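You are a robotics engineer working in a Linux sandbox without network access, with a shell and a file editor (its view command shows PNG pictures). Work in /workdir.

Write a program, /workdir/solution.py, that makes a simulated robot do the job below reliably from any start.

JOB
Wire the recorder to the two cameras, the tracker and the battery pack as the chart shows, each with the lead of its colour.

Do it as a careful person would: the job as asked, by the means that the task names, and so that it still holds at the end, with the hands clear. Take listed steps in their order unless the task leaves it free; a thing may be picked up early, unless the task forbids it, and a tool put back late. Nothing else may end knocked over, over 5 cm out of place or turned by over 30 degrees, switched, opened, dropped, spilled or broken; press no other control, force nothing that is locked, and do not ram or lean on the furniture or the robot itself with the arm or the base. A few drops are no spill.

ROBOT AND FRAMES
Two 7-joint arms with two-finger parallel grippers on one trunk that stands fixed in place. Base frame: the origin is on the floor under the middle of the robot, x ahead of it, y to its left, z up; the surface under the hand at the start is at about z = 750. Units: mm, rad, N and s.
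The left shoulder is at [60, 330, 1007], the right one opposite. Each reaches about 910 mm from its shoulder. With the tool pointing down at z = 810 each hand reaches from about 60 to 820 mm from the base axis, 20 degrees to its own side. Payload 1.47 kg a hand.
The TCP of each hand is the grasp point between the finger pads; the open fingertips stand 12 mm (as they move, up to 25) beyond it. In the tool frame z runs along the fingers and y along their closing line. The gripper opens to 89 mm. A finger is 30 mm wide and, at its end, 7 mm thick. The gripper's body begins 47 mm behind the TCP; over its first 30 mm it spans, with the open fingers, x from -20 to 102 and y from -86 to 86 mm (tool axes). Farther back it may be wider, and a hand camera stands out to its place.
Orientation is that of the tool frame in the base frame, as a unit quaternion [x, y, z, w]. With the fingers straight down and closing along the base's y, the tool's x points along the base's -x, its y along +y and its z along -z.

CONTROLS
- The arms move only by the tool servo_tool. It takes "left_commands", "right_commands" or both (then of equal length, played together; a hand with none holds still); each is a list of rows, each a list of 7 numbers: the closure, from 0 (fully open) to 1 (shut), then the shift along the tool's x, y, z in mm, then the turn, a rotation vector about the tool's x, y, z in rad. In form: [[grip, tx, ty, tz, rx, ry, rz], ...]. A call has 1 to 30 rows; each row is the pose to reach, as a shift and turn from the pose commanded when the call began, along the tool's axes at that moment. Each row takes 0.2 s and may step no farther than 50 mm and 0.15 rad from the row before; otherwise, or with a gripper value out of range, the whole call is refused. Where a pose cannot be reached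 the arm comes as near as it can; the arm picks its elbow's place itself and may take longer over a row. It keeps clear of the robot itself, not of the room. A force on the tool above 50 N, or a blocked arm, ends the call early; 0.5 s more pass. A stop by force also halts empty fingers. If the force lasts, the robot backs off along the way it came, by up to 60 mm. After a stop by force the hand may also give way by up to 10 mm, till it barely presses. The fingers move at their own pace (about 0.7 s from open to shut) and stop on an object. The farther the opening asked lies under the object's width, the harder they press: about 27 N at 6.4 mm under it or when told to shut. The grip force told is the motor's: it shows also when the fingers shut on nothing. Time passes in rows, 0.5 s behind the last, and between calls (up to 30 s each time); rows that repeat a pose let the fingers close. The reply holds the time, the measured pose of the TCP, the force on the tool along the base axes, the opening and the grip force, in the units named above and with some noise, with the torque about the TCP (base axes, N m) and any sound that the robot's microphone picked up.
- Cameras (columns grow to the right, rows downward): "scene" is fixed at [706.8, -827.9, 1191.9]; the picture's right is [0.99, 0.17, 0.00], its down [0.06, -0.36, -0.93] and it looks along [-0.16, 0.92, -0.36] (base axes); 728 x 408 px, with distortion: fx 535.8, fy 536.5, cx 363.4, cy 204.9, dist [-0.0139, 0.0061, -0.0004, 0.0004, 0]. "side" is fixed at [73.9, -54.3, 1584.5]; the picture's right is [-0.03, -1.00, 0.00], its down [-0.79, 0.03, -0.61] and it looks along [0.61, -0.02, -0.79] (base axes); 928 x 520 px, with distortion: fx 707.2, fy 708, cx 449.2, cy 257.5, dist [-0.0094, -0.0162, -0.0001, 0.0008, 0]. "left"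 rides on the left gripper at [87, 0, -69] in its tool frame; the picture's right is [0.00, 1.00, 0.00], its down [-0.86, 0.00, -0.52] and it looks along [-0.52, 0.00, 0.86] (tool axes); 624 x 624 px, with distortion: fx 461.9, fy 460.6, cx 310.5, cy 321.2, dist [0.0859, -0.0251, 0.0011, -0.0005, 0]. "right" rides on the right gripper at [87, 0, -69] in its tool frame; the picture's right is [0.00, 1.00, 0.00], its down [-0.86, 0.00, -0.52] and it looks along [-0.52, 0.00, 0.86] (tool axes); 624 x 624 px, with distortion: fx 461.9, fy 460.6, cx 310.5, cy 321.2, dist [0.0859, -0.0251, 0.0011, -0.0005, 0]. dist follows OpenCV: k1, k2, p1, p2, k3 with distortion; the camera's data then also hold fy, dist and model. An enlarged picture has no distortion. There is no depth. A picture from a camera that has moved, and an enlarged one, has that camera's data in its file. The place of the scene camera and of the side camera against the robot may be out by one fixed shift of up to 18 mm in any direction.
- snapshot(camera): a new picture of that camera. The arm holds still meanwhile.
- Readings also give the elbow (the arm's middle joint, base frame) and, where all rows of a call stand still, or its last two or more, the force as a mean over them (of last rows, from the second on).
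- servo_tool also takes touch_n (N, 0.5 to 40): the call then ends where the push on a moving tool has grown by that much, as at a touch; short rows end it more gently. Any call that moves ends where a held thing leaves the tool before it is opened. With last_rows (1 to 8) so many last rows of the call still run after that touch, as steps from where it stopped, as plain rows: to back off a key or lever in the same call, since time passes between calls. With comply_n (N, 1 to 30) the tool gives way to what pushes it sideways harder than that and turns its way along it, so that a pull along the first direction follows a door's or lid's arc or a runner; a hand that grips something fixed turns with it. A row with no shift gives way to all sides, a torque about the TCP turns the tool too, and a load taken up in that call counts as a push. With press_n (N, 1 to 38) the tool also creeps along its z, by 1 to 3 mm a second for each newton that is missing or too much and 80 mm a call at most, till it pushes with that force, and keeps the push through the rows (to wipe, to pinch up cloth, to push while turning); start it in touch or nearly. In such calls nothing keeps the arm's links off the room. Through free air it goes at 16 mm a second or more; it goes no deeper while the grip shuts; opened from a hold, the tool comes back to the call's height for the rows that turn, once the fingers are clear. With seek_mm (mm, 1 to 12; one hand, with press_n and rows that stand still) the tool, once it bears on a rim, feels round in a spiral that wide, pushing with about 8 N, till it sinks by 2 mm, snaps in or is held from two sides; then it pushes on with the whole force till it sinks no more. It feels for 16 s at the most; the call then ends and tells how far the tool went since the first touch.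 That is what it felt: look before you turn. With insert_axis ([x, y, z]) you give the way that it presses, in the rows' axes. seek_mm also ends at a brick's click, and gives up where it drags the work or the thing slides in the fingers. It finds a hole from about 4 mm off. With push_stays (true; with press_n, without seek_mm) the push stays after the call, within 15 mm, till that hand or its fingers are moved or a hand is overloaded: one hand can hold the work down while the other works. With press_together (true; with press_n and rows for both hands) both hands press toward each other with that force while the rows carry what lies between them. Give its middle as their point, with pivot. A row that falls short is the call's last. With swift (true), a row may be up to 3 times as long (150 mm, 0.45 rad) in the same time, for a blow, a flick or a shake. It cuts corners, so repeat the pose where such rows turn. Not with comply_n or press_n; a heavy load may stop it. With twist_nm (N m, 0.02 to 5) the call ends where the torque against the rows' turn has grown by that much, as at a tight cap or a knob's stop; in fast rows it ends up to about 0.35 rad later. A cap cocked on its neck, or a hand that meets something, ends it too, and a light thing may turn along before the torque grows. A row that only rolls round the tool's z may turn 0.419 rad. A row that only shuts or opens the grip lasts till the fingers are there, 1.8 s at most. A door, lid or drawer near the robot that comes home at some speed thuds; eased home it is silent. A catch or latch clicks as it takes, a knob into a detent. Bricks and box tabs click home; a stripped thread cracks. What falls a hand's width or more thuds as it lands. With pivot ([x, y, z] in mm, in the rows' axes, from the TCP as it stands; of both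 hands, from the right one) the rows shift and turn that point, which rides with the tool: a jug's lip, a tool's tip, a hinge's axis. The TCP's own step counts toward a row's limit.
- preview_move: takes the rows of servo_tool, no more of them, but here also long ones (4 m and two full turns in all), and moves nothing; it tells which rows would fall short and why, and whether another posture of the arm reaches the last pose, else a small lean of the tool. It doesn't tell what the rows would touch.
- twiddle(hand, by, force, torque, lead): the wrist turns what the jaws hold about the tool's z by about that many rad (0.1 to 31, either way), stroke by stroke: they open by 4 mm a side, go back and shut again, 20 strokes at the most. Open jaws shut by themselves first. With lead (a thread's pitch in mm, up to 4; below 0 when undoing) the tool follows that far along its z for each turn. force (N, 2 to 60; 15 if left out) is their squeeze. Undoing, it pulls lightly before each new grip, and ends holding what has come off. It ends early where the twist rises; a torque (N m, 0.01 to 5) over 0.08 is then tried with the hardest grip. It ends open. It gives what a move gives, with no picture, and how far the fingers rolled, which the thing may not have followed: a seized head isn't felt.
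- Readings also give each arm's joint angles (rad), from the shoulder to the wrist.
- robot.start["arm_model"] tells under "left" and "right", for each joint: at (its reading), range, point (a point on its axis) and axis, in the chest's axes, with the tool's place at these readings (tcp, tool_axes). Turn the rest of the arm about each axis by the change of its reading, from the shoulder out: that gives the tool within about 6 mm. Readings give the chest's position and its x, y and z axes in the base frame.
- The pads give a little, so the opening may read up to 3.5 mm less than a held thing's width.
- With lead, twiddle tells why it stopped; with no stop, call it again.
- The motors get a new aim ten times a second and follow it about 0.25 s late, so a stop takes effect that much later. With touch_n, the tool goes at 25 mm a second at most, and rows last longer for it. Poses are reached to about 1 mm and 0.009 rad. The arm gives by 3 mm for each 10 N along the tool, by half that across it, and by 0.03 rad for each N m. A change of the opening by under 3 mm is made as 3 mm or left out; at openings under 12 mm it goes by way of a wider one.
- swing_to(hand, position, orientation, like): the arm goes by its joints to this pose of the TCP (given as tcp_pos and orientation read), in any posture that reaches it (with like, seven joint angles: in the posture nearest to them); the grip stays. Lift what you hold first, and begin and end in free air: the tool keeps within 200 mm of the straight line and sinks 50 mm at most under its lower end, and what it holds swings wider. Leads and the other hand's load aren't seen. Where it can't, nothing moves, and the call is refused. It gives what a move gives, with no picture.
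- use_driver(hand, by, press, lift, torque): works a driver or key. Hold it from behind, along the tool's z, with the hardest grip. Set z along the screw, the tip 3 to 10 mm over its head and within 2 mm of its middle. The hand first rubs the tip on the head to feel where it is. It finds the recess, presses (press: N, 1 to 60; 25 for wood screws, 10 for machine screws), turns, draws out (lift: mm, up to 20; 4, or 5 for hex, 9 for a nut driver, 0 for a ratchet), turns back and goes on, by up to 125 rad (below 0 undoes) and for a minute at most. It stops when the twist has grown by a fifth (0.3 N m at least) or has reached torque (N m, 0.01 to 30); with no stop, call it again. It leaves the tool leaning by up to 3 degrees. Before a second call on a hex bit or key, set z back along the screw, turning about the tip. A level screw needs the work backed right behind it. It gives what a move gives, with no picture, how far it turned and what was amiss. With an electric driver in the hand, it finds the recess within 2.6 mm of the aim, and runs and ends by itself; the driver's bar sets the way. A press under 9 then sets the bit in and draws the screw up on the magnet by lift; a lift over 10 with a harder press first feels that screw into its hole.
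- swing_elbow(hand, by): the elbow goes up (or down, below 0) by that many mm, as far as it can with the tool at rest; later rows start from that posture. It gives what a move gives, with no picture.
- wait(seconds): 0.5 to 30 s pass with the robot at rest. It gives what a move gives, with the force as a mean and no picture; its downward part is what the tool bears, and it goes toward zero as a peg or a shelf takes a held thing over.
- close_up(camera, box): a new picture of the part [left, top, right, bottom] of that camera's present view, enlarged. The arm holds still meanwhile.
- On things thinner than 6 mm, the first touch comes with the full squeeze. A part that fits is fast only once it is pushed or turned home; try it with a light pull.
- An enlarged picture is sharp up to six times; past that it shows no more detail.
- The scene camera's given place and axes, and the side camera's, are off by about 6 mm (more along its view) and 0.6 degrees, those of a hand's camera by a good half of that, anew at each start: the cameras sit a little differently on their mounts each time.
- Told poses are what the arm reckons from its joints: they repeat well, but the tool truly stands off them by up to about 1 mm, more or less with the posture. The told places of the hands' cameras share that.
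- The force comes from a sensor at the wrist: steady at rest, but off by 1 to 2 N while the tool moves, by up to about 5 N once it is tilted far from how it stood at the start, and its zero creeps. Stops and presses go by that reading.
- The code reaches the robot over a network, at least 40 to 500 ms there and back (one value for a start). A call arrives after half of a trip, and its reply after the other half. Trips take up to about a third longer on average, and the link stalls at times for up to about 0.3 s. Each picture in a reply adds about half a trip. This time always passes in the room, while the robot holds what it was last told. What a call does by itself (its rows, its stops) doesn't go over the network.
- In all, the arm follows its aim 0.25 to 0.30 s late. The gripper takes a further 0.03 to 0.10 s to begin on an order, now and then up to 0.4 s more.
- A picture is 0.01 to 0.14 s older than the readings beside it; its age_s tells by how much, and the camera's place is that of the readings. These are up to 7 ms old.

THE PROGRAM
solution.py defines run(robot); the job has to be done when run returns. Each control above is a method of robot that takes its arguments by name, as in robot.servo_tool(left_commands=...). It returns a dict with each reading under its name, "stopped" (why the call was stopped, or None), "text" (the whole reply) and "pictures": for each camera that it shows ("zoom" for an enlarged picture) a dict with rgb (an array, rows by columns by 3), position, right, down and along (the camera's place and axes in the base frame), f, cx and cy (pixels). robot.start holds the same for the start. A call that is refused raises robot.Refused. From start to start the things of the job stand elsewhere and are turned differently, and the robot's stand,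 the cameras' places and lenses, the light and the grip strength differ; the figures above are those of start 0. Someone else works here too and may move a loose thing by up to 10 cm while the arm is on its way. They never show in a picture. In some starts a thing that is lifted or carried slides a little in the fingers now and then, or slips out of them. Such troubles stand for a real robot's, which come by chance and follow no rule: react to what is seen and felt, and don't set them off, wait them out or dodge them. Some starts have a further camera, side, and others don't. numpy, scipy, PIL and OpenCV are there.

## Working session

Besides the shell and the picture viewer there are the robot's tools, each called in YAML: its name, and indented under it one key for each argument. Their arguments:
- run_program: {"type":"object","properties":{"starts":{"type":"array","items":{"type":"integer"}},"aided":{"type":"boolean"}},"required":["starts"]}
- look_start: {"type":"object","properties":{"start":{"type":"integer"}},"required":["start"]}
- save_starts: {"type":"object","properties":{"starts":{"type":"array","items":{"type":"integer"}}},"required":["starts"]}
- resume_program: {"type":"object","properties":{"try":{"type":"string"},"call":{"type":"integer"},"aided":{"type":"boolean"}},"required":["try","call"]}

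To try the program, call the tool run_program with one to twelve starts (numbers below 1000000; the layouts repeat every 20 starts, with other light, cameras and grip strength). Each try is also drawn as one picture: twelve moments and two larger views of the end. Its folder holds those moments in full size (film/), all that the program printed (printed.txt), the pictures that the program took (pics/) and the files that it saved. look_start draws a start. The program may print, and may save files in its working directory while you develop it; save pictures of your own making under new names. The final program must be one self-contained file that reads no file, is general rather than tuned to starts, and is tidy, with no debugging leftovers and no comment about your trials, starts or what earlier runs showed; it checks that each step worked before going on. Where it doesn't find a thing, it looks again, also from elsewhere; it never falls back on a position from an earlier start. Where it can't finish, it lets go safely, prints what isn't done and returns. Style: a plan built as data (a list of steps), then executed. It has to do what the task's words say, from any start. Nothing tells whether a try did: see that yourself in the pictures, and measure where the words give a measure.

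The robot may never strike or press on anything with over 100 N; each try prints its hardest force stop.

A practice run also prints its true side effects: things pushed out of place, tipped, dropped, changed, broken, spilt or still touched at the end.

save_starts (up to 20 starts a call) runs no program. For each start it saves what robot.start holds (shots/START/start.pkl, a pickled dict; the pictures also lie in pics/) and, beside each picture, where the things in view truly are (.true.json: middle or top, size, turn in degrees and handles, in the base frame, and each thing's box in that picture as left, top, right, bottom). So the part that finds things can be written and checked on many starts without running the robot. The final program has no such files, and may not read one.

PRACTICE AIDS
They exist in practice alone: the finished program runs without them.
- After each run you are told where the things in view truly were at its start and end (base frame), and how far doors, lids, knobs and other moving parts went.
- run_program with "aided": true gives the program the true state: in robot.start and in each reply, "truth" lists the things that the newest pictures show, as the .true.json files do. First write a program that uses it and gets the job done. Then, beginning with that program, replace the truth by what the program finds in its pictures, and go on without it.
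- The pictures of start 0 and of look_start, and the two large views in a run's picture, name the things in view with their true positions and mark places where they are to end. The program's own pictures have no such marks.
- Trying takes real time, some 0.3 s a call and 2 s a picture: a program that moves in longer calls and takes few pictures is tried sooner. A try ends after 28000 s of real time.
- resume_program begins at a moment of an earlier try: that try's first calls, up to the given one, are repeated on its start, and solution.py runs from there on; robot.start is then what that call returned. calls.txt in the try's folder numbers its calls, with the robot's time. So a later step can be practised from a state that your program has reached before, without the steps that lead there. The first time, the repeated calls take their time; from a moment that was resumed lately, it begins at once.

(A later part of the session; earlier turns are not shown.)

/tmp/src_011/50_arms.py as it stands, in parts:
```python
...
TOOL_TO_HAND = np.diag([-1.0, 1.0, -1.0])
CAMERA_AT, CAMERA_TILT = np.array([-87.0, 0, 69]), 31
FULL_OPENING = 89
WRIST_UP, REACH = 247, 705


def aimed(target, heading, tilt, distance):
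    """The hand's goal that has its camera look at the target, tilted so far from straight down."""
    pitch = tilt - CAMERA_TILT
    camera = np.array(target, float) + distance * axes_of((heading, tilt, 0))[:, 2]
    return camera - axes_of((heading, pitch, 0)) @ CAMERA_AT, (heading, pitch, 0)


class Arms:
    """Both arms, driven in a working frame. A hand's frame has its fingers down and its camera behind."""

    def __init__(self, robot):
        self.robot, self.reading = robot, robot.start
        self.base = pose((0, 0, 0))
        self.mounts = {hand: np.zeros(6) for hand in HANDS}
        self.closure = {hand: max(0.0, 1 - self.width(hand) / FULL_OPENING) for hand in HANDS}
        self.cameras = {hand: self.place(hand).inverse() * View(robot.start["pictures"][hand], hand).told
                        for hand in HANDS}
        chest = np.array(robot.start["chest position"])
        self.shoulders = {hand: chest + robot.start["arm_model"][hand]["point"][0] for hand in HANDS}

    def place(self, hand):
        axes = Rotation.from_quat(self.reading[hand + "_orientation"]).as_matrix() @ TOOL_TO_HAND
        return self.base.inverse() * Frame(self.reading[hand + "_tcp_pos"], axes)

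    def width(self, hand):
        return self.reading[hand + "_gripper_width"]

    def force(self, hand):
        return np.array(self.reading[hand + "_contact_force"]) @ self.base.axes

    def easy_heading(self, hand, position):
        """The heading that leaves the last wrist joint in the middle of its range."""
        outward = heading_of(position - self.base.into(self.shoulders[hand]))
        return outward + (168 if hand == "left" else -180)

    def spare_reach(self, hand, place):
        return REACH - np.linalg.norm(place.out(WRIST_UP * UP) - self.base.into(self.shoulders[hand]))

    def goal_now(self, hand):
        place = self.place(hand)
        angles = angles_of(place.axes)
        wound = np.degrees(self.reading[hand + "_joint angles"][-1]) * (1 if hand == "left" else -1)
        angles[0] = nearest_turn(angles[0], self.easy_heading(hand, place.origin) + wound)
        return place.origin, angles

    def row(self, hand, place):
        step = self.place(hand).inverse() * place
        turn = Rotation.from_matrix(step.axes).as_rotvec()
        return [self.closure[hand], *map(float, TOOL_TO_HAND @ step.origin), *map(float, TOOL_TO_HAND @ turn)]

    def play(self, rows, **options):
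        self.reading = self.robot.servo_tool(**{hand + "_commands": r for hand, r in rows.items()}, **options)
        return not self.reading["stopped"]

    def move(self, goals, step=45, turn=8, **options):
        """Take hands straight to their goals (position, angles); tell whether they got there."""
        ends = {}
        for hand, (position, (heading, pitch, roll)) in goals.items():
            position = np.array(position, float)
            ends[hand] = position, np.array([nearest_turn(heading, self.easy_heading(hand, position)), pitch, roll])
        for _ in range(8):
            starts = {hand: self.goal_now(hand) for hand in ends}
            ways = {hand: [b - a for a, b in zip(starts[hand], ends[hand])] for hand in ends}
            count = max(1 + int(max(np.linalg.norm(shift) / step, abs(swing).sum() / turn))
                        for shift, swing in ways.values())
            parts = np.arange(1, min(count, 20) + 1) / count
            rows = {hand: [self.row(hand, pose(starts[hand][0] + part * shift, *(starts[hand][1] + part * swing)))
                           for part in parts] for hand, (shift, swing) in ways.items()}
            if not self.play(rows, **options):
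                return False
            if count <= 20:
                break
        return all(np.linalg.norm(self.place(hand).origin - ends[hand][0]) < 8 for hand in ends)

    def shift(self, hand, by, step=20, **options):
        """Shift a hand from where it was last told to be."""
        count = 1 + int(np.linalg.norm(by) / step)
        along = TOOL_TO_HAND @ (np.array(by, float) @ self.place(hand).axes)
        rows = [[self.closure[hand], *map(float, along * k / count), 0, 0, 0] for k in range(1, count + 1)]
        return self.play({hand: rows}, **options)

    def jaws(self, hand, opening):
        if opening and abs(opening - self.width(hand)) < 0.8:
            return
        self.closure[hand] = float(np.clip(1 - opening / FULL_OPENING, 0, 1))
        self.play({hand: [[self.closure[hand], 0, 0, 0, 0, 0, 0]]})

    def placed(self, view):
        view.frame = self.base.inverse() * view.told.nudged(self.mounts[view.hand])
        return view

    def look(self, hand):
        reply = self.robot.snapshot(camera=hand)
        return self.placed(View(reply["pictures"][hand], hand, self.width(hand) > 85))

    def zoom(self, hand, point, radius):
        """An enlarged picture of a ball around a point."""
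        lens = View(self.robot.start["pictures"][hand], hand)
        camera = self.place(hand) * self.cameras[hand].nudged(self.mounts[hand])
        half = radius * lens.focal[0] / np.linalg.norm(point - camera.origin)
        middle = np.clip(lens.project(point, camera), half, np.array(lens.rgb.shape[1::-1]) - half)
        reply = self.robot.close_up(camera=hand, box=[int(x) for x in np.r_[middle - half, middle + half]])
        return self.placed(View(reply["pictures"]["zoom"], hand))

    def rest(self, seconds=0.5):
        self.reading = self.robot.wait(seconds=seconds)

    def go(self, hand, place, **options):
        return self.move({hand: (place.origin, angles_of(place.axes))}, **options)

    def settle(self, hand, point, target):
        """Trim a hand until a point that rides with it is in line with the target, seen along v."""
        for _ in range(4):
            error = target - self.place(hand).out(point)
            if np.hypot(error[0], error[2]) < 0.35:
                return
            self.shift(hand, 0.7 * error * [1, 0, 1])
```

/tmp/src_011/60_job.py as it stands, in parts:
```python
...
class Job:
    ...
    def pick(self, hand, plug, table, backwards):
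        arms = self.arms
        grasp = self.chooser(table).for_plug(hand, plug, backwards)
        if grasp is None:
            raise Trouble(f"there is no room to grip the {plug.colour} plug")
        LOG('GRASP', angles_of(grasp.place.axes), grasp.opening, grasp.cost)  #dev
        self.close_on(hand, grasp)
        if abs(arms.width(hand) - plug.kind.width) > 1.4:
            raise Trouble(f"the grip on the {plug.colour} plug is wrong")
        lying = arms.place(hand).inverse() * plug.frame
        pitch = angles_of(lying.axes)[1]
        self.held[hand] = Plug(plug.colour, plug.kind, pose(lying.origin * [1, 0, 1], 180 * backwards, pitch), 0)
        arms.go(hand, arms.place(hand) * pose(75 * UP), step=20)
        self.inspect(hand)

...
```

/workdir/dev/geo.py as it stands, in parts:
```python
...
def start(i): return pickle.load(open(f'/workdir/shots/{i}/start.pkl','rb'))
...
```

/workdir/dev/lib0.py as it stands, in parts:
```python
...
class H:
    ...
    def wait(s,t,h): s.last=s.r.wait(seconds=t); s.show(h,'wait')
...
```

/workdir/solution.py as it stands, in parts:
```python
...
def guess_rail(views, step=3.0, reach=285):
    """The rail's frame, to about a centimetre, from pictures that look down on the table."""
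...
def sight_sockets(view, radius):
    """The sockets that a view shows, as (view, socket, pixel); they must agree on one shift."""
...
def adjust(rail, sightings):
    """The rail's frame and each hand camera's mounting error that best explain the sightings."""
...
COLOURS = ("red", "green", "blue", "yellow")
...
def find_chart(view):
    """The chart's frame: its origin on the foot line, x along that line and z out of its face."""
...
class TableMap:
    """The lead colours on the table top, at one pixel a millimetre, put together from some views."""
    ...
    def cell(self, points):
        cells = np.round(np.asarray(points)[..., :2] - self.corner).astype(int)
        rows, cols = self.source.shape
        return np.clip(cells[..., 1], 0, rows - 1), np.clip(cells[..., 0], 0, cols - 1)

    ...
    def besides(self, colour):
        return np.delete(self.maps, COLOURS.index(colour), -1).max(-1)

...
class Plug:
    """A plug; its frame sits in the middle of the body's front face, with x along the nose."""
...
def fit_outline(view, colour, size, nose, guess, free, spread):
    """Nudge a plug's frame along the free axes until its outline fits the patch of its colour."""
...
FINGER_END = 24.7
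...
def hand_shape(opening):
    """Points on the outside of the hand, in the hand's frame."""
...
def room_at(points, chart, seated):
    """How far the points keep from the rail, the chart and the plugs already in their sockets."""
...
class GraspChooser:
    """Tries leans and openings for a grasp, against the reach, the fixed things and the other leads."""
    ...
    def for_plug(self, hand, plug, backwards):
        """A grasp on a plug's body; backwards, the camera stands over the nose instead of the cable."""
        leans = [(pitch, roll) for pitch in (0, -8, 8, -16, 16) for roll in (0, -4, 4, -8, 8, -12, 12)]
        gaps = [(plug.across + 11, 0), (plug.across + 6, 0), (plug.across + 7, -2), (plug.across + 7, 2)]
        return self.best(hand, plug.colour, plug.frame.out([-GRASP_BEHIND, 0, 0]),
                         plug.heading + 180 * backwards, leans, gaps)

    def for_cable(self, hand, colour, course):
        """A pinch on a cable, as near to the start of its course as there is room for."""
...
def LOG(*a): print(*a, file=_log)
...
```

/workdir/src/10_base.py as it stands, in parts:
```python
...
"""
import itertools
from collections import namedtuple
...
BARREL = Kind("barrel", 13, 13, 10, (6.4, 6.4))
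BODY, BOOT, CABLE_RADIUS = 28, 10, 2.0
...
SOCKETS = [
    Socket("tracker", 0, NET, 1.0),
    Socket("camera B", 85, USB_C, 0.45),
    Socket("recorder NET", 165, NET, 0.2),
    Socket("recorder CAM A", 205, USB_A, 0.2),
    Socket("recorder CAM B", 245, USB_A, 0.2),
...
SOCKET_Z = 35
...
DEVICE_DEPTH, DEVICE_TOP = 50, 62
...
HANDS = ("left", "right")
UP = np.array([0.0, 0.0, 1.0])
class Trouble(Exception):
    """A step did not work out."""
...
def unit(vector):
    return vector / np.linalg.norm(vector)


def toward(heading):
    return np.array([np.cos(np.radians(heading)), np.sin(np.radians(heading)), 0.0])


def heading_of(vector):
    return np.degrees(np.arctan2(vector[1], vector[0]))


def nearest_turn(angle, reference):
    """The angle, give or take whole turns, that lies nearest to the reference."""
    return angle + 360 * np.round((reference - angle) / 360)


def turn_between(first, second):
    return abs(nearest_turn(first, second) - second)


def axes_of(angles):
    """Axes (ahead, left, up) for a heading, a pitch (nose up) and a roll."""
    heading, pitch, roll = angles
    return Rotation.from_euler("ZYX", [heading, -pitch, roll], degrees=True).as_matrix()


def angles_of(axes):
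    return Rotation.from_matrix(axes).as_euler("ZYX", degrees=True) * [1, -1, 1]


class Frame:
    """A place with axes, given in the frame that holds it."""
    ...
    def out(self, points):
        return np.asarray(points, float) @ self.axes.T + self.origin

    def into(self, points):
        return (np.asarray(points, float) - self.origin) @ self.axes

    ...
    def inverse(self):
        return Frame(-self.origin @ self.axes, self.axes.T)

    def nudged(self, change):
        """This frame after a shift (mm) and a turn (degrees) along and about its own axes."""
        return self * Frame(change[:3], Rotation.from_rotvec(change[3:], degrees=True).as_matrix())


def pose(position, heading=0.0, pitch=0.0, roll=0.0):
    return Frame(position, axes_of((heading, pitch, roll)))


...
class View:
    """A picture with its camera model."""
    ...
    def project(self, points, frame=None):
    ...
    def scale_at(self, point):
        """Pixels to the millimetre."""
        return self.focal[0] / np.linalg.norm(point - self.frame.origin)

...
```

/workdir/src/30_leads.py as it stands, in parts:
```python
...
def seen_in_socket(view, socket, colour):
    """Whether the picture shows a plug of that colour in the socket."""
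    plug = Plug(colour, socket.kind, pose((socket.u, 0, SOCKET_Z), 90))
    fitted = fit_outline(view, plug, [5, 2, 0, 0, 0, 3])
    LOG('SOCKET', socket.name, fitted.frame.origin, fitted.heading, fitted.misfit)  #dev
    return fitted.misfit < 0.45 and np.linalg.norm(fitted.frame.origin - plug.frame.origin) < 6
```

```bash
cd /workdir && python3 - <<'EOF'
s=open('src/50_arms.py').read()
s=s.replace('''WRIST_UP, REACH = 247, 705
''','''WRIST_UP, REACH = 247, 705
PARKED = {"left": pose((-140, 40, 260), 175), "right": pose((470, -50, 240), 190)}
''')
s=s.replace('''    """The hand's goal that has its camera look at the target, tilted so far from straight down."""''','''    """The hand's place that has its camera look at the target, tilted so far from straight down."""''')
s=s.replace('''    return camera - axes_of((heading, pitch, 0)) @ CAMERA_AT, (heading, pitch, 0)''','''    return pose(camera - axes_of((heading, pitch, 0)) @ CAMERA_AT, heading, pitch)''')
s=s[:s.index('class Arms:')]+'''class Arms:
    """Both arms, driven in a working frame. A hand's frame has its fingers down and its camera behind."""

    def __init__(self, robot):
        self.robot, self.reading = robot, robot.start
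        self.base = pose((0, 0, 0))
        self.mounts = {hand: np.zeros(6) for hand in HANDS}
        self.closure = {hand: max(0.0, 1 - self.width(hand) / FULL_OPENING) for hand in HANDS}
        self.cameras = {hand: self.place(hand).inverse() * View(robot.start["pictures"][hand], hand).told
                        for hand in HANDS}
        chest = np.array(robot.start["chest position"])
        self.shoulders = {hand: chest + robot.start["arm_model"][hand]["point"][0] for hand in HANDS}
        self.held = {}

    def place(self, hand):
        axes = Rotation.from_quat(self.reading[hand + "_orientation"]).as_matrix() @ TOOL_TO_HAND
        return self.base.inverse() * Frame(self.reading[hand + "_tcp_pos"], axes)

    def width(self, hand):
        return self.reading[hand + "_gripper_width"]

    def force(self, hand):
        return np.array(self.reading[hand + "_contact_force"]) @ self.base.axes

    def holds(self, hand):
        """Whether the plug that a hand took is still between its fingers."""
        if hand in self.held and self.width(hand) < self.held[hand].across - 2.5:
            del self.held[hand]
        return hand in self.held

    def inward(self, hand, position):
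        """The heading from a position to the hand's shoulder."""
        return heading_of(self.base.into(self.shoulders[hand]) - position)

    def easy_heading(self, hand, position):
        """The heading that leaves the last wrist joint in the middle of its range."""
        return self.inward(hand, position) - 12 * (hand == "left")

    def spare_reach(self, hand, place):
        return REACH - np.linalg.norm(place.out(WRIST_UP * UP) - self.base.into(self.shoulders[hand]))

    def way(self, hand, goal):
        """Position and angles of a hand now and at its goal, with headings that don't wind up the wrist."""
        wound = np.degrees(self.reading[hand + "_joint angles"][-1]) * (1 if hand == "left" else -1)
        ends = np.array([np.r_[place.origin, angles_of(place.axes)] for place in (self.place(hand), goal)])
        middle = self.easy_heading(hand, ends[0, :3])
        ends[0, 3] = nearest_turn(ends[0, 3], middle + wound)
        ends[1, 3] = nearest_turn(ends[1, 3], nearest_turn(self.easy_heading(hand, ends[1, :3]), middle))
        return ends

    def row(self, hand, place):
        step = self.place(hand).inverse() * place
        turn = Rotation.from_matrix(step.axes).as_rotvec()
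        return [self.closure[hand], *map(float, TOOL_TO_HAND @ step.origin), *map(float, TOOL_TO_HAND @ turn)]

    def play(self, rows, **options):
        loads = {hand: self.held[hand] for hand in rows if hand in self.held}
        self.reading = self.robot.servo_tool(**{hand + "_commands": r for hand, r in rows.items()}, **options)
        for hand, plug in loads.items():
            if not self.holds(hand):
                raise Trouble(f"the {plug.colour} plug slipped out of the {hand} hand")
        return not self.reading["stopped"]

    def try_move(self, goals, step=45, turn=8, **options):
        """Take hands straight to their goals, and tell whether they got there."""
        for _ in range(8):
            ways = {hand: self.way(hand, goal) for hand, goal in goals.items()}
            count = max(1 + int(max(np.linalg.norm((b - a)[:3]) / step, abs(b - a)[3:].sum() / turn))
                        for a, b in ways.values())
            parts = np.arange(1, min(count, 20) + 1)[:, None] / count
            rows = {hand: [self.row(hand, pose(point[:3], *point[3:])) for point in a + parts * (b - a)]
                    for hand, (a, b) in ways.items()}
            if not self.play(rows, **options):
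                return False
            if count <= 20:
                break
        return all(np.linalg.norm(self.place(hand).origin - goal.origin) < 8 for hand, goal in goals.items())

    def move(self, goals, **options):
        if not self.try_move(goals, **options):
            raise Trouble("a hand did not get where it was sent")

    def shift(self, hand, by, step=20):
        """Shift a hand from where it was last told to be."""
        count = 1 + int(np.linalg.norm(by) / step)
        along = TOOL_TO_HAND @ (np.array(by, float) @ self.place(hand).axes)
        self.play({hand: [[self.closure[hand], *map(float, along * k / count), 0, 0, 0] for k in range(1, count + 1)]})

    def rise(self, hand, z):
        lacking = z - self.place(hand).origin[2]
        if lacking > 10:
            self.shift(hand, lacking * UP, step=25)

    def park(self, hand):
        """Take an empty hand up and out of the way; by its joints if it can't go there straight."""
        goal = PARKED[hand]
        if np.linalg.norm(self.place(hand).origin - goal.origin) < 8:
            return
        self.rise(hand, 130)
        if not self.try_move({hand: goal}):
            goal = self.base * goal
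            self.reading = self.robot.swing_to(
                hand=hand, position=goal.origin.tolist(), like=list(self.robot.start[hand + "_joint angles"]),
                orientation=Rotation.from_matrix(goal.axes @ TOOL_TO_HAND).as_quat().tolist())

    def jaws(self, hand, opening):
        if opening:
            self.held.pop(hand, None)
        if not opening or abs(opening - self.width(hand)) > 0.8:
            self.closure[hand] = float(np.clip(1 - opening / FULL_OPENING, 0, 1))
            self.play({hand: [[self.closure[hand], 0, 0, 0, 0, 0, 0]]})

    def rest(self):
        self.reading = self.robot.wait(seconds=0.5)

    def placed(self, view):
        view.frame = self.base.inverse() * view.told.nudged(self.mounts[view.hand])
        return view

    def look(self, hand):
        self.rest()
        reply = self.robot.snapshot(camera=hand)
        return self.placed(View(reply["pictures"][hand], hand, self.width(hand) > 85))

    def look_in_hand(self, hand, point, radius=34):
        """An enlarged picture of what the fingers hold; the point and the view are in the hand's frame."""
        lens = View(self.robot.start["pictures"][hand], hand)
        lens.frame = self.cameras[hand].nudged(self.mounts[hand])
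        half = radius * lens.scale_at(point)
        middle = np.clip(lens.project(point), half, np.array(lens.rgb.shape[1::-1]) - half)
        reply = self.robot.close_up(camera=hand, box=[int(x) for x in np.r_[middle - half, middle + half]])
        view = View(reply["pictures"]["zoom"], hand, darkest=12)
        view.frame = lens.frame
        return view

'''
open('src/50_arms.py','w').write(s)
EOF
git init -q 2>/dev/null; rm -rf .git; rm src/60_job.py
cat > src/60_bench.py <<'EOF'
# ---------------------------------------------------------------- what is known of the bench

Lead = namedtuple("Lead", "plugs covers")
LOOKOUTS = [(450, 200, 1150, 0), (500, 330, 1100, 40), (500, 160, 1100, -30)]
SOCKET_VIEWS = {
    "right": [(370, 25, 45, 260), (420, 140, 42, 220), (380, 100, 58, 210), (300, 115, 38, 200)],
    "left": [(100, 90, 45, 240), (60, 55, 40, 200), (120, 90, 62, 210), (60, 135, 45, 200)],
}
CHART_VIEWS = [((220, 370, 150), 75, 65, 480), ((200, 370, 150), 90, 55, 430), ((220, 350, 130), 60, 60, 520)]


class Bench:
    def __init__(self, arms):
        self.arms = arms
        self.rail_tries, self.rail_found = 0, False
        self.chart, self.wiring = None, {}
        self.table, self.leads, self.seated = None, {}, set()

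    def kinds(self, colour):
        return [socket.kind for socket in self.wiring[colour]]

    def empty_sockets(self, colour):
        return [socket for socket in self.wiring[colour] if socket not in self.seated]

    def chooser(self, table=None):
        return GraspChooser(self.arms, table or self.table, self.chart, self.seated)

    def room_for(self, place, opening):
        return room_at(place.out(hand_shape(opening)), self.chart, self.seated)

    def overview(self):
        """Pictures that look down on the table: at first those of the start, then new ones from elsewhere."""
        arms = self.arms
        arms.base, arms.mounts = pose((0, 0, 0)), {hand: np.zeros(6) for hand in HANDS}
        self.rail_tries += 1
        if self.rail_tries == 1:
            return [View(arms.robot.start["pictures"][hand], hand) for hand in HANDS]
        x, y, z, heading = LOOKOUTS[self.rail_tries % len(LOOKOUTS)]
        for hand in HANDS:
            arms.rise(hand, z - 100)
        arms.move({hand: pose((x, side * y, z), side * heading) for hand, side in zip(HANDS, (1, -1))})
        return [arms.look(hand) for hand in HANDS]

    def find_rail(self):
        """Find the rail roughly, then fix it and both hand cameras by looking into its sockets."""
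        arms = self.arms
        arms.base = guess_rail(self.overview())
        sightings = []
        for hand, views in SOCKET_VIEWS.items():
            for u, heading, tilt, distance in views:
                arms.move({hand: aimed((u, 0, SOCKET_Z), heading, tilt, distance)})
                sightings += sight_sockets(arms.look(hand), 10 if sightings else 16)
                arms.base, arms.mounts, error = adjust(arms.base, sightings) if sightings else (arms.base, arms.mounts, 9)
            if sum(view.hand == hand for view, _, _ in sightings) < 5 or error > 1.0:
                raise Trouble("the sockets are not where the rail seemed to be")
            if hand == "right":
                arms.park(hand)
        self.rail_found = True
        LOG('CAL', arms.base.origin, angles_of(arms.base.axes)[0], arms.mounts, error, [sum(view.hand == hand for view, _, _ in sightings) for hand in HANDS])  #dev

    def read_chart(self):
        for aim in CHART_VIEWS:
            self.arms.move({"left": aimed(*aim)})
            view = self.arms.look("left")
            self.chart = find_chart(view)
            colours = self.chart and read_chart(view, self.chart)
            LOG('CHART', self.chart and self.chart.origin, self.chart and angles_of(self.chart.axes), colours)  #dev
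            if colours:
                self.wiring = {colour: [s for s, c in zip(SOCKETS, colours) if c == colour] for colour in COLOURS}
                return
        raise Trouble("the chart could not be read")

    def survey(self):
        """Look down in front of the rail and behind it; note the loose leads and any socket that has emptied."""
        arms = self.arms
        front, rear = {}, {}
        arms.park("right")
        for hand, u in zip(HANDS, (90, 390)):
            arms.jaws(hand, FULL_OPENING)
            arms.rise(hand, 130)
            for views, v, heading in ((front, -25, 90), (rear, 130, 270)):
                arms.move({hand: aimed((u, v, 0), heading, 0, 340)})
                views[hand] = arms.look(hand)
            arms.park(hand)
        self.table = TableMap([*front.values(), *rear.values()], self.chart)
        emptied = {socket for colour, sockets in self.wiring.items() for socket in sockets if socket in self.seated
                   and not seen_in_socket(front[HANDS[socket.u > 240]], socket, colour)}
        self.seated -= emptied
        self.leads = {colour: self.find_lead(colour) for colour in COLOURS if self.empty_sockets(colour)}
        if emptied:
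            raise Trouble("a plug is no longer in its socket")

    def find_lead(self, colour):
        kinds = [socket.kind for socket in self.empty_sockets(colour)]
        plugs = sorted(self.table.plugs(colour, kinds, self.seated)[:len(kinds)], key=lambda plug: plug.middle[0])
        covers = self.table.covers(colour, plugs[0].tail, plugs[1].tail) if len(plugs) == 2 else {}
        LOG('LEAD', colour, [(p.kind.name, p.middle.round(), round(p.heading), p.on_side, round(p.misfit, 2)) for p in plugs], {c: int(n) for c, n in covers.items() if n})  #dev
        return Lead(plugs, covers)

    def look_at_plug(self, hand, expected, backwards):
        """Hover over the place of a plug and find it anew; gives the plug and the best grasp on it, if any."""
        arms = self.arms
        arms.jaws(hand, 35)
        for _ in range(3):
            near = expected.middle
            heading = expected.heading + 180 * backwards
            easy = arms.easy_heading(hand, near)
            hover = pose((near[0], near[1], 135), np.clip(nearest_turn(heading, easy), easy - 120, easy + 120))
            if near[1] < 0:
                hover.origin[1] -= max(0.0, hover.out(CAMERA_AT)[1])
            while min(arms.spare_reach(hand, hover), room_at(hover.out(hand_shape(30)), self.chart, ()) - 15) < 0:
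                hover.origin += 10 * toward(arms.inward(hand, hover.origin))
            arms.move({hand: hover})
            table = TableMap([arms.look(hand)], self.chart, [(c - 160, c + 160) for c in near[:2]])
            plug = min(table.plugs(expected.colour, [expected.kind], self.seated), default=None,
                       key=lambda plug: np.linalg.norm(plug.middle - near))
            if plug is None:
                break
            LOG('SEEN', plug.colour, plug.kind.name, plug.on_side, plug.frame.out([(plug.kind.nose - 38) / 2, 0, 0]), plug.heading, plug.misfit)  #dev
            if np.linalg.norm((plug.middle - near)[:2]) < 35 and turn_between(plug.heading, expected.heading) < 30:
                return plug, self.chooser(table).for_plug(hand, plug, backwards)
            expected = plug
        raise Trouble(f"the {expected.colour} plug is not where it was")

EOF
cat > src/70_plugs.py <<'EOF'
# ---------------------------------------------------------------- handling single plugs

SLIDE_SPREADS = [3, 1, 3, 0, 8, 1]
SEARCH = [(0, 0), (0, -1.5), (0, 1.5), (1.5, 0), (-1.5, 0), (0, -3), (0, 3),
          (1.5, -1.5), (-1.5, -1.5), (1.5, 1.5), (-1.5, 1.5)]
FEED, GIVE = 2.5, 0.2
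FACE_PUSH, HARDEST_PUSH = 12, 21


class Fingers:
    """Takes plugs up, puts them down and pushes them home. Held plugs are kept in the hand's frame."""

    def __init__(self, arms, bench):
        self.arms, self.bench = arms, bench
        self.as_gripped = {}

    def close_on(self, hand, grasp):
        """Lower the fingers along their own line into a grasp and shut them, unless something is in the way."""
        arms = self.arms
        LOG('GRASP', grasp.place.origin, angles_of(grasp.place.axes), grasp.opening, grasp.cost)  #dev
        arms.jaws(hand, grasp.opening)
        arms.move({hand: grasp.place * pose(75 * UP)})
        for height, step in ((5, 5), (5, 3), (0, 2)):
            goal = grasp.place * pose(height * UP)
            if np.linalg.norm(arms.place(hand).origin - goal.origin) > 2:
                arms.try_move({hand: goal}, step=step, touch_n=5)
        if np.linalg.norm(arms.place(hand).origin - grasp.place.origin) > 4.5:
            return False
        arms.jaws(hand, 0)
        return True

    def let_go(self, hand, margin=9):
        arms = self.arms
        arms.jaws(hand, arms.width(hand) + margin)
        arms.shift(hand, 75 * arms.place(hand).axes[:, 2])

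    def pick(self, hand, plug, grasp, backwards):
        """Grip a plug, check the grip by its width and by a picture, and lift; tell whether that worked."""
        arms = self.arms
        if not self.close_on(hand, grasp):
            self.let_go(hand, 0)
            return False
        kind, width = plug.kind, arms.width(hand)
        lying = arms.place(hand).inverse() * plug.frame
        frame = pose(lying.origin * [1, 0, 1], 180 * backwards, angles_of(lying.axes)[1])
        plug = Plug(plug.colour, kind, frame, abs(width - kind.height) < abs(width - kind.width))
        view = arms.look_in_hand(hand, plug.middle)
        seen = fit_outline(view, plug, [6, 1, 0, 0, 0, 1], held=True)
        along = frame.into(seen.frame.origin)[0]
        LOG('GRIP', hand, kind.name, width, frame.origin, along, seen.misfit)  #dev
        if abs(width - plug.across) > 1.4 or abs(along) > 6 or seen.misfit > 0.4:
            self.let_go(hand)
            return False
        arms.held[hand] = plug.at(frame * pose((along, 0, 0)))
        self.as_gripped[hand] = arms.held[hand], fit_outline(view, seen, SLIDE_SPREADS, held=True)
        arms.move({hand: arms.place(hand) * pose(75 * UP)}, step=20)
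        return True

    def take(self, hand, plug, backwards):
        """Find a plug from close by and lift it; one that lies on its side is tipped over first."""
        for _ in range(5):
            plug, grasp = self.bench.look_at_plug(hand, plug, backwards)
            if grasp is None:
                raise Trouble(f"there is no room to grip the {plug.colour} plug")
            if self.pick(hand, plug, grasp, backwards):
                if not self.arms.held[hand].on_side:
                    return
                plug = self.put_down(hand, plug.frame.origin, plug.heading)
        raise Trouble(f"the {plug.colour} plug could not be gripped")

    def put_down(self, hand, spot, heading):
        """Set the held plug on the table near a spot, and give it as it should then lie."""
        arms, plug = self.arms, self.arms.held[hand]
        level = pose(plug.frame.origin, plug.heading)
        away = np.array([0, 1.0 if spot[1] > 0 else -1.0, 0])
        for distance, roll in itertools.product((0, 25, 50, 75), (50, -50) if plug.on_side else (0,)):
            lying = pose(spot + distance * away, heading)
            place = lying * pose((0, 0, 0), 0, 0, roll) * level.inverse()
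            place.origin[2] += 1.2 - place.out(hand_shape(plug.across + 9))[:, 2].min()
            if min(arms.spare_reach(hand, place), self.bench.room_for(place, plug.across + 9) - 1.2) > 0:
                break
        else:
            raise Trouble(f"there is no room to put the {plug.colour} plug down")
        arms.move({hand: pose(70 * UP) * place}, step=25)
        arms.move({hand: pose(20 * UP) * place}, step=15)
        arms.try_move({hand: place}, step=4, touch_n=4)
        self.let_go(hand)
        return Plug(plug.colour, plug.kind, lying)

    def follow_slide(self, hand):
        """Compare the held plug with how it looked when gripped; tell whether it is still plain how it sits."""
        gripped, before = self.as_gripped[hand]
        view = self.arms.look_in_hand(hand, self.arms.held[hand].middle)
        seen = fit_outline(view, before, SLIDE_SPREADS, held=True)
        frame = seen.frame * before.frame.inverse() * gripped.frame
        pitch = angles_of(frame.axes)[1]
        slid = gripped.at(pose(frame.origin * [1, 0, 1], gripped.heading, pitch))
        LOG('SLIDE', hand, slid.tip - gripped.tip, pitch - angles_of(gripped.frame.axes)[1], seen.misfit)  #dev
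        if np.linalg.norm(slid.tip - gripped.tip) > 0.9 or abs(pitch - angles_of(gripped.frame.axes)[1]) > 5:
            self.arms.held[hand] = slid
        return seen.misfit < 0.4

    def place_at(self, hand, socket, gap):
        """The hand's place that has the held plug's nose so far before the socket; a round one may roll."""
        plug = self.arms.held[hand]
        for roll in (0, -6, -12, -18, -24) if socket.kind is BARREL else (0,):
            turned = pose((socket.u, 0, SOCKET_Z), 90, 0, roll) * plug.frame.inverse()
            if self.arms.spare_reach(hand, turned) > 5:
                break
        return pose((0, -plug.kind.nose - gap, 0)) * turned

    def push_in(self, hand, aim):
        """Feed the held plug along the line of the aim, giving way to the side, and tell whether it is fast."""
        arms, tip = self.arms, self.arms.held[hand].tip
        zero, sent, met = arms.force(hand), np.zeros(3), None
        for _ in range(30):
            at, force = arms.place(hand).out(tip), arms.force(hand) - zero
            LOG('PUSH', at, force)  #dev
            if met is None and -force[1] > 2:
                met = at[1]
            if met is None:
                last_free, sent = at, np.zeros(3)
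            if "snap" in arms.reading["text"] or -force[1] > (FACE_PUSH if at[1] - (met or 0) < 1 else HARDEST_PUSH):
                break
            by = (0.6 * (aim - at) if met is None else GIVE * force) * [1, 0, 1] + [0, FEED, 0]
            arms.shift(hand, by)
            sent = sent + by
        snapped = "snap" in arms.reading["text"]
        arms.shift(hand, at - last_free - sent - [0, 4, 0])
        fast = snapped and at[1] - arms.place(hand).out(tip)[1] < 1.8
        LOG('END', snapped, fast, arms.place(hand).out(tip), arms.force(hand) - zero)  #dev
        if not fast:
            arms.shift(hand, (0, last_free[1] - at[1] - 8, 0), step=6)
        for _ in range(5 * fast):
            force = arms.force(hand) - zero
            if np.linalg.norm(force) < 2:
                break
            arms.shift(hand, force * [GIVE, 3 * GIVE, GIVE])
        return fast

    def find_socket(self, hand, socket):
        """Bring the held plug before its socket and try it there and round about."""
        arms = self.arms
        arms.move({hand: pose((0, 0, 35)) * self.place_at(hand, socket, 24)}, step=25)
        if not self.follow_slide(hand):
            return False
        plug = arms.held[hand]
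        home = self.place_at(hand, socket, -plug.kind.nose)
        if abs(angles_of(home.axes)[1]) > 22 or self.bench.room_for(home, plug.across) < 0.5:
            return False
        arms.move({hand: self.place_at(hand, socket, 14)}, step=12)
        return any(self.push_in(hand, np.array([socket.u + du, 0, SOCKET_Z + dz])) for du, dz in SEARCH)

    def put_before(self, hand, socket):
        return self.put_down(hand, np.array([socket.u, -socket.kind.nose - 25, 0]), 90)

    def plug_in(self, hand, socket):
        """Push the held plug home; if it has shifted too much for that, set it down and grip it anew."""
        for attempt in range(3):
            if attempt:
                backwards = abs(self.arms.held[hand].heading) > 90
                self.take(hand, self.put_before(hand, socket), backwards)
            if self.find_socket(hand, socket):
                self.bench.seated.add(socket)
                self.let_go(hand)
                self.arms.park(hand)
                return
        raise Trouble(f"the plug did not go into the {socket.name} socket")

EOF
cat > src/80_job.py <<'EOF'
# ---------------------------------------------------------------- whole leads, and the plan

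Step = namedtuple("Step", "text action args", defaults=[()])
TOW_HEIGHT, TOW_SPAN = 210, 310
HANGING_HEIGHT = 440
MOST_PLANS = 25


class Job:
    def __init__(self, robot):
        self.arms = Arms(robot)
        self.bench = Bench(self.arms)
        self.fingers = Fingers(self.arms, self.bench)
        self.setbacks = dict.fromkeys(COLOURS, 0)
        self.colour = None

    # ---- making a lead ready

    def lies_well(self, colour):
        """Whether a lead lies stretched out behind the rail, each plug at the end that its socket is at."""
        plugs = self.bench.leads[colour].plugs
        return [plug.kind for plug in plugs] == self.bench.kinds(colour) \
            and plugs[1].middle[0] - plugs[0].middle[0] > 200 and plugs[0].middle[0] < 200 \
            and all(plug.middle[1] > DEVICE_DEPTH and turn_between(plug.heading, heading) < 75
                    for plug, heading in zip(plugs, (180, 0)))

    def grips_on(self, colour):
        """The ways to take one of a lead's loose plugs, as (cost, hand, plug, backwards), best first."""
        bench, chooser = self.bench, self.bench.chooser()
        ways = []
        for plug, socket, hand in itertools.product(bench.leads[colour].plugs, bench.empty_sockets(colour), HANDS):
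            right_end = socket is bench.wiring[colour][1]
            if plug.kind is socket.kind and (hand == "right" or not right_end):
                grasp = chooser.for_plug(hand, plug, right_end)
                ways += [(grasp.cost, hand, plug, right_end)] if grasp else []
        return sorted(ways, key=lambda way: way[0])

    def first_grasp(self, colour):
        plugs = self.bench.leads[colour].plugs
        return self.bench.chooser().for_plug("left", plugs[0], False) if self.lies_well(colour) else None

    def drag_cable(self, colour, plug):
        """Pinch a cable near a plug that can't be gripped, or near its end that can't be seen, and draw it clear."""
        arms, bench = self.arms, self.bench
        cable = bench.table.cable(colour)
        if not len(cable):
            raise Trouble(f"the {colour} lead is nowhere to be seen")
        known = [p.middle for p in bench.leads[colour].plugs] \
            + [(s.u, 0, 0) for s in bench.wiring[colour] if s in bench.seated] + [(225, 0, 0)]
        end = plug.middle if plug else cable[np.linalg.norm(cable - known[0], axis=1).argmax()]
        grasps = {hand: bench.chooser().for_cable(hand, colour, end) for hand in HANDS}
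        hand = min(HANDS, key=lambda hand: grasps[hand].cost + 5 * (hand == "right") if grasps[hand] else np.inf)
        if grasps[hand] is None:
            raise Trouble(f"there is no room to pinch the {colour} cable")
        place = grasps[hand].place
        arms.move({hand: place * pose(110 * UP)})
        if self.fingers.close_on(hand, grasps[hand]) and arms.width(hand) > CABLE_RADIUS:
            middle = np.clip(end, (20, 125, 0), (330, 150, 0)) if end[1] > 0 else np.clip(end, (40, -90, 0), (400, -80, 0))
            way = (middle - end) * [1, 1, 0] + [0, 1, 0]
            way = unit(way) * np.clip(np.linalg.norm(way), 40, 90)
            for by in (15 * UP, way + 15 * UP, way + 3 * UP):
                arms.move({hand: pose(by) * place}, step=10)
        self.fingers.let_go(hand, 10)
        arms.park(hand)

    def lay_out(self):
        """Lay the lead that the hands hold along the clearest lane behind the rail."""
        arms, colour = self.arms, next(iter(self.arms.held.values())).colour
        clutter = cv2.GaussianBlur(self.bench.table.besides(colour), (0, 0), 14)
        lane = min(range(105, 175, 5), key=lambda v: 0.0003 * v + sum(
            clutter[self.bench.table.cell(np.array([u, v]))] for u in (-10, 20, 270, 300, 330)))
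        ends = {hand: (330, 0) if abs(plug.heading) > 90 else (0, 180) for hand, plug in arms.held.items()}
        for hand in ends:
            arms.rise(hand, 200)
        if len(ends) == 1:
            (hand, (u, heading)), = ends.items()
            arms.rise(hand, 330)
            for back, z in ((270, HANGING_HEIGHT), (150, 330), (40, 210)):
                arms.move({hand: self.within_reach(hand, (u - back * toward(heading)[0], lane, z))}, step=20)
        else:
            arms.move({hand: self.within_reach(hand, (u, lane, 200)) for hand, (u, _) in ends.items()}, step=25)
        for hand, (u, heading) in ends.items():
            self.fingers.put_down(hand, np.array([u, lane, 0]), heading)
            arms.park(hand)

    def within_reach(self, hand, position):
        """The hand at a position, square to the rail, and leaning to its shoulder as far as its reach needs."""
        axis = toward(self.arms.inward(hand, np.array(position)) + 90)
        for lean in range(0, 55, 5):
            place = Frame(position, Rotation.from_rotvec(lean * axis, degrees=True).as_matrix() @ axes_of((180, 0, 0)))
            if self.arms.spare_reach(hand, place) > 10:
                break
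        return place

    def make_ready(self, colour):
        """See to it that a loose lead lies well, with room to grip its left plug."""
        self.colour = colour
        for _ in range(4):
            if self.first_grasp(colour):
                return
            plugs, ways = self.bench.leads[colour].plugs, self.grips_on(colour)
            if self.lies_well(colour) or not ways:
                self.drag_cable(colour, plugs[0] if plugs else None)
            else:
                self.fingers.take(*ways[0][1:])
                self.lay_out()
            self.bench.survey()
        raise Trouble(f"the {colour} lead could not be laid clear")

    # ---- taking a lead to its sockets

    def take_first(self, colour):
        self.fingers.take("left", self.bench.leads[colour].plugs[0], False)

    def tow_goal(self, colour, far):
        """A clear spot in the right hand's reach that the far plug can be drawn to, and the way there."""
        table = self.bench.table
        clutter = cv2.GaussianBlur(table.besides(colour), (0, 0), 14)
        options = []
        for heading, length in itertools.product(range(160, 215, 5), range(20, 320, 10)):
            spot = far + length * toward(heading)
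            hand = spot + TOW_SPAN * toward(heading)
            short = -self.arms.spare_reach("right", pose(spot * [1, 1, 0] + 30 * UP))
            options.append((600 * clutter[table.cell(spot)] + max(0, short + 10) + 2 * max(0, 105 - spot[1])
                            + 0.5 * max(0, -50 - hand[0]) + 0.3 * max(0, 40 - hand[1]) + 0.02 * length
                            + 0.1 * abs(heading - 180), heading, length))
        _, heading, length = min(options)
        return far + length * toward(heading), heading

    def take_second(self, colour):
        """With the left hand, draw the lead's far plug to a clear spot; there the right hand takes it."""
        arms, plug = self.arms, self.bench.leads[colour].plugs[1]
        for _ in range(3):
            spot, heading = self.tow_goal(colour, plug.middle)
            LOG('TOW', plug.middle, spot, heading)  #dev
            for point in (plug.middle, spot):
                place = pose((point + TOW_SPAN * toward(heading)) * [1, 1, 0] + TOW_HEIGHT * UP, heading)
                while arms.spare_reach("left", place) < 0:
                    place.origin += 10 * toward(arms.inward("left", place.origin))
                arms.move({"left": place}, step=20)
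            drawn = plug.at(pose(spot, heading + 180) * pose((BODY / 2, 0, 0)))
            plug, grasp = self.bench.look_at_plug("right", drawn, True)
            if grasp and grasp.cost < 15:
                break
        self.fingers.take("right", plug, True)

    def carry(self, colour):
        """Lift the lead over the rail and bend it so that both noses point at the sockets."""
        arms, socket = self.arms, self.bench.wiring[colour][0]
        left, right = (arms.place(hand).origin for hand in HANDS)
        heading = heading_of(left - right)
        high = (right + 30 * toward(arms.inward("right", right))) * [1, 1, 0] + 220 * UP
        u = min(socket.u, 100)
        for goals in [(pose(high + 310 * toward(heading), heading), pose(high, heading)),
                      (pose((u - 35, -70, 220), 180), pose((u + 275, -70, 220), 180)),
                      (pose((u, -70, 160), 90), pose((u + 240, -70, 160), 270)),
                      (pose((0, 0, 55)) * self.fingers.place_at("left", socket, 28),
                       pose((socket.u + 240, -60, 120), 270))]:
            arms.move(dict(zip(HANDS, goals)), step=25, turn=6)

    def finish_lead(self, colour):
        """Plug in the loose end of a lead whose other end is home."""
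        arms, bench = self.arms, self.bench
        self.colour = colour
        socket, = bench.empty_sockets(colour)
        for _ in range(4):
            ways = self.grips_on(colour)
            if ways:
                _, hand, plug, backwards = ways[0]
                self.fingers.take(hand, plug, backwards)
                arms.rise(hand, 130)
                arms.move({hand: pose((0, 0, 75)) * self.fingers.place_at(hand, socket, 28)}, step=25)
                self.fingers.plug_in(hand, socket)
                return
            self.drag_cable(colour, next(iter(bench.leads[colour].plugs), None))
            bench.survey()
        raise Trouble(f"the loose {colour} plug could not be taken")

    # ---- after trouble

    def clear_hands(self):
        """Put down whatever the hands hold, where it can be taken again, and park them."""
        arms = self.arms
        arms.rest()
        for hand in HANDS:
            if not arms.holds(hand):
                self.fingers.let_go(hand) if arms.width(hand) < 12 else None
                arms.park(hand)
        for hand, plug in list(arms.held.items()):
            empty = self.bench.empty_sockets(plug.colour)
            if len(empty) == 1:
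                arms.rise(hand, 110)
                self.fingers.put_before(hand, empty[0])
                arms.park(hand)
        if arms.held:
            self.lay_out()

    def let_go_gently(self):
        """As a last resort: lower what is held until something is touched, open the hands and lift them."""
        arms = self.arms
        for hand in list(arms.held):
            with contextlib.suppress(Trouble, arms.robot.Refused):
                place = arms.place(hand)
                arms.try_move({hand: pose((FINGER_END + 3 - place.origin[2]) * UP) * place}, step=10, touch_n=4)
        for hand in HANDS:
            with contextlib.suppress(Trouble, arms.robot.Refused):
                self.fingers.let_go(hand, 10)
                arms.park(hand)

    def recover(self):
        if self.colour:
            self.setbacks[self.colour] += 1
        if self.bench.rail_found:
            try:
                self.clear_hands()
            except (Trouble, self.arms.robot.Refused):
                LOG('RECOVERY FAILED', _sys.exc_info()[1])  #dev
                self.let_go_gently()

    # ---- the plans

    def order(self):
        """The unfinished leads: first those that lie on top, have room around their plug and are near the rail."""
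        bench, efforts, order = self.bench, {}, []
        for colour, lead in bench.leads.items():
            grasp = self.first_grasp(colour)
            efforts[colour] = 25 * self.setbacks[colour] - 30 * (len(bench.empty_sockets(colour)) == 1) \
                + (grasp.cost + 0.15 * lead.plugs[1].middle[1] if grasp else 55)
        LOG('EFFORT', efforts)  #dev

        def burden(colour):
            covered = sum(mm for other, mm in bench.leads[colour].covers.items() if other not in order)
            return efforts[colour] + 60 * (covered > 3) + 2 * covered

        for _ in efforts:
            order.append(min((colour for colour in efforts if colour not in order), key=burden))
        return order

    def looking_plan(self):
        bench = self.bench
        return [Step("find the rail", bench.find_rail)] * (not bench.rail_found) \
            + [Step("read the chart", bench.read_chart)] * (not bench.wiring) \
            + [Step("look over the table", bench.survey)]

    def wiring_plan(self):
        steps = []
        for colour in self.order():
            if len(self.bench.empty_sockets(colour)) == 1:
                steps.append(Step(f"plug in the loose {colour} end", self.finish_lead, [colour]))
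            else:
                steps += [Step(f"lay the {colour} lead ready", self.make_ready, [colour]),
                          Step(f"take its left plug", self.take_first, [colour]),
                          Step(f"take its right plug", self.take_second, [colour]),
                          Step(f"carry it over the rail", self.carry, [colour])]
                steps += [Step(f"plug it into the {socket.name} socket", self.fingers.plug_in, [hand, socket])
                          for hand, socket in zip(HANDS, self.bench.wiring[colour])]
            steps.append(Step("check the sockets and look over the table", self.bench.survey))
        return steps


def execute(plan):
    for step in plan:
        print(step.text)
        LOG('STEP', step.text)  #dev
        step.action(*step.args)


def run(robot):
    job = Job(robot)
    for _ in range(MOST_PLANS):
        try:
            execute(job.looking_plan())
            execute(job.wiring_plan())
            print("All four leads are plugged in.")
            return
        except (Trouble, robot.Refused) as trouble:
            print(f"Planning anew: {trouble}.")
            LOG('TROUBLE', trouble)  #dev
            job.recover()
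    print("Not done. Still empty:", ", ".join(socket.name for socket in SOCKETS if socket not in job.bench.seated))
EOF
sed -i 's/^import itertools$/import contextlib\nimport itertools/' src/10_base.py; sed -i 's/f"take its/"take its/; s/f"carry it/"carry it/' src/80_job.py
python3 - <<'EOF'
s=open('/workdir/src/60_bench.py').read()
s=s.replace("""        self.rail_found = True
""","""        self.rail_found = True
        _pk.dump(dict(base=(arms.base.origin, arms.base.axes), mounts=arms.mounts), open('cal.pkl', 'wb'))  #dev
""")
open('/workdir/src/60_bench.py','w').write(s)
EOF
dev/build.sh && python3 -m pyflakes solution.py 2>&1 | head; python3 -c "import pyflakes" ; python3 -c "import pylint"
```

```text
python3.13: No module named pyflakesTraceback (most recent call last):
  File "<string>", line 1, in <module>
    import pyflakes
ModuleNotFoundError: No module named 'pyflakes'
Traceback (most recent call last):
  File "<string>", line 1, in <module>
    import pylint
ModuleNotFoundError: No module named 'pylint'
```

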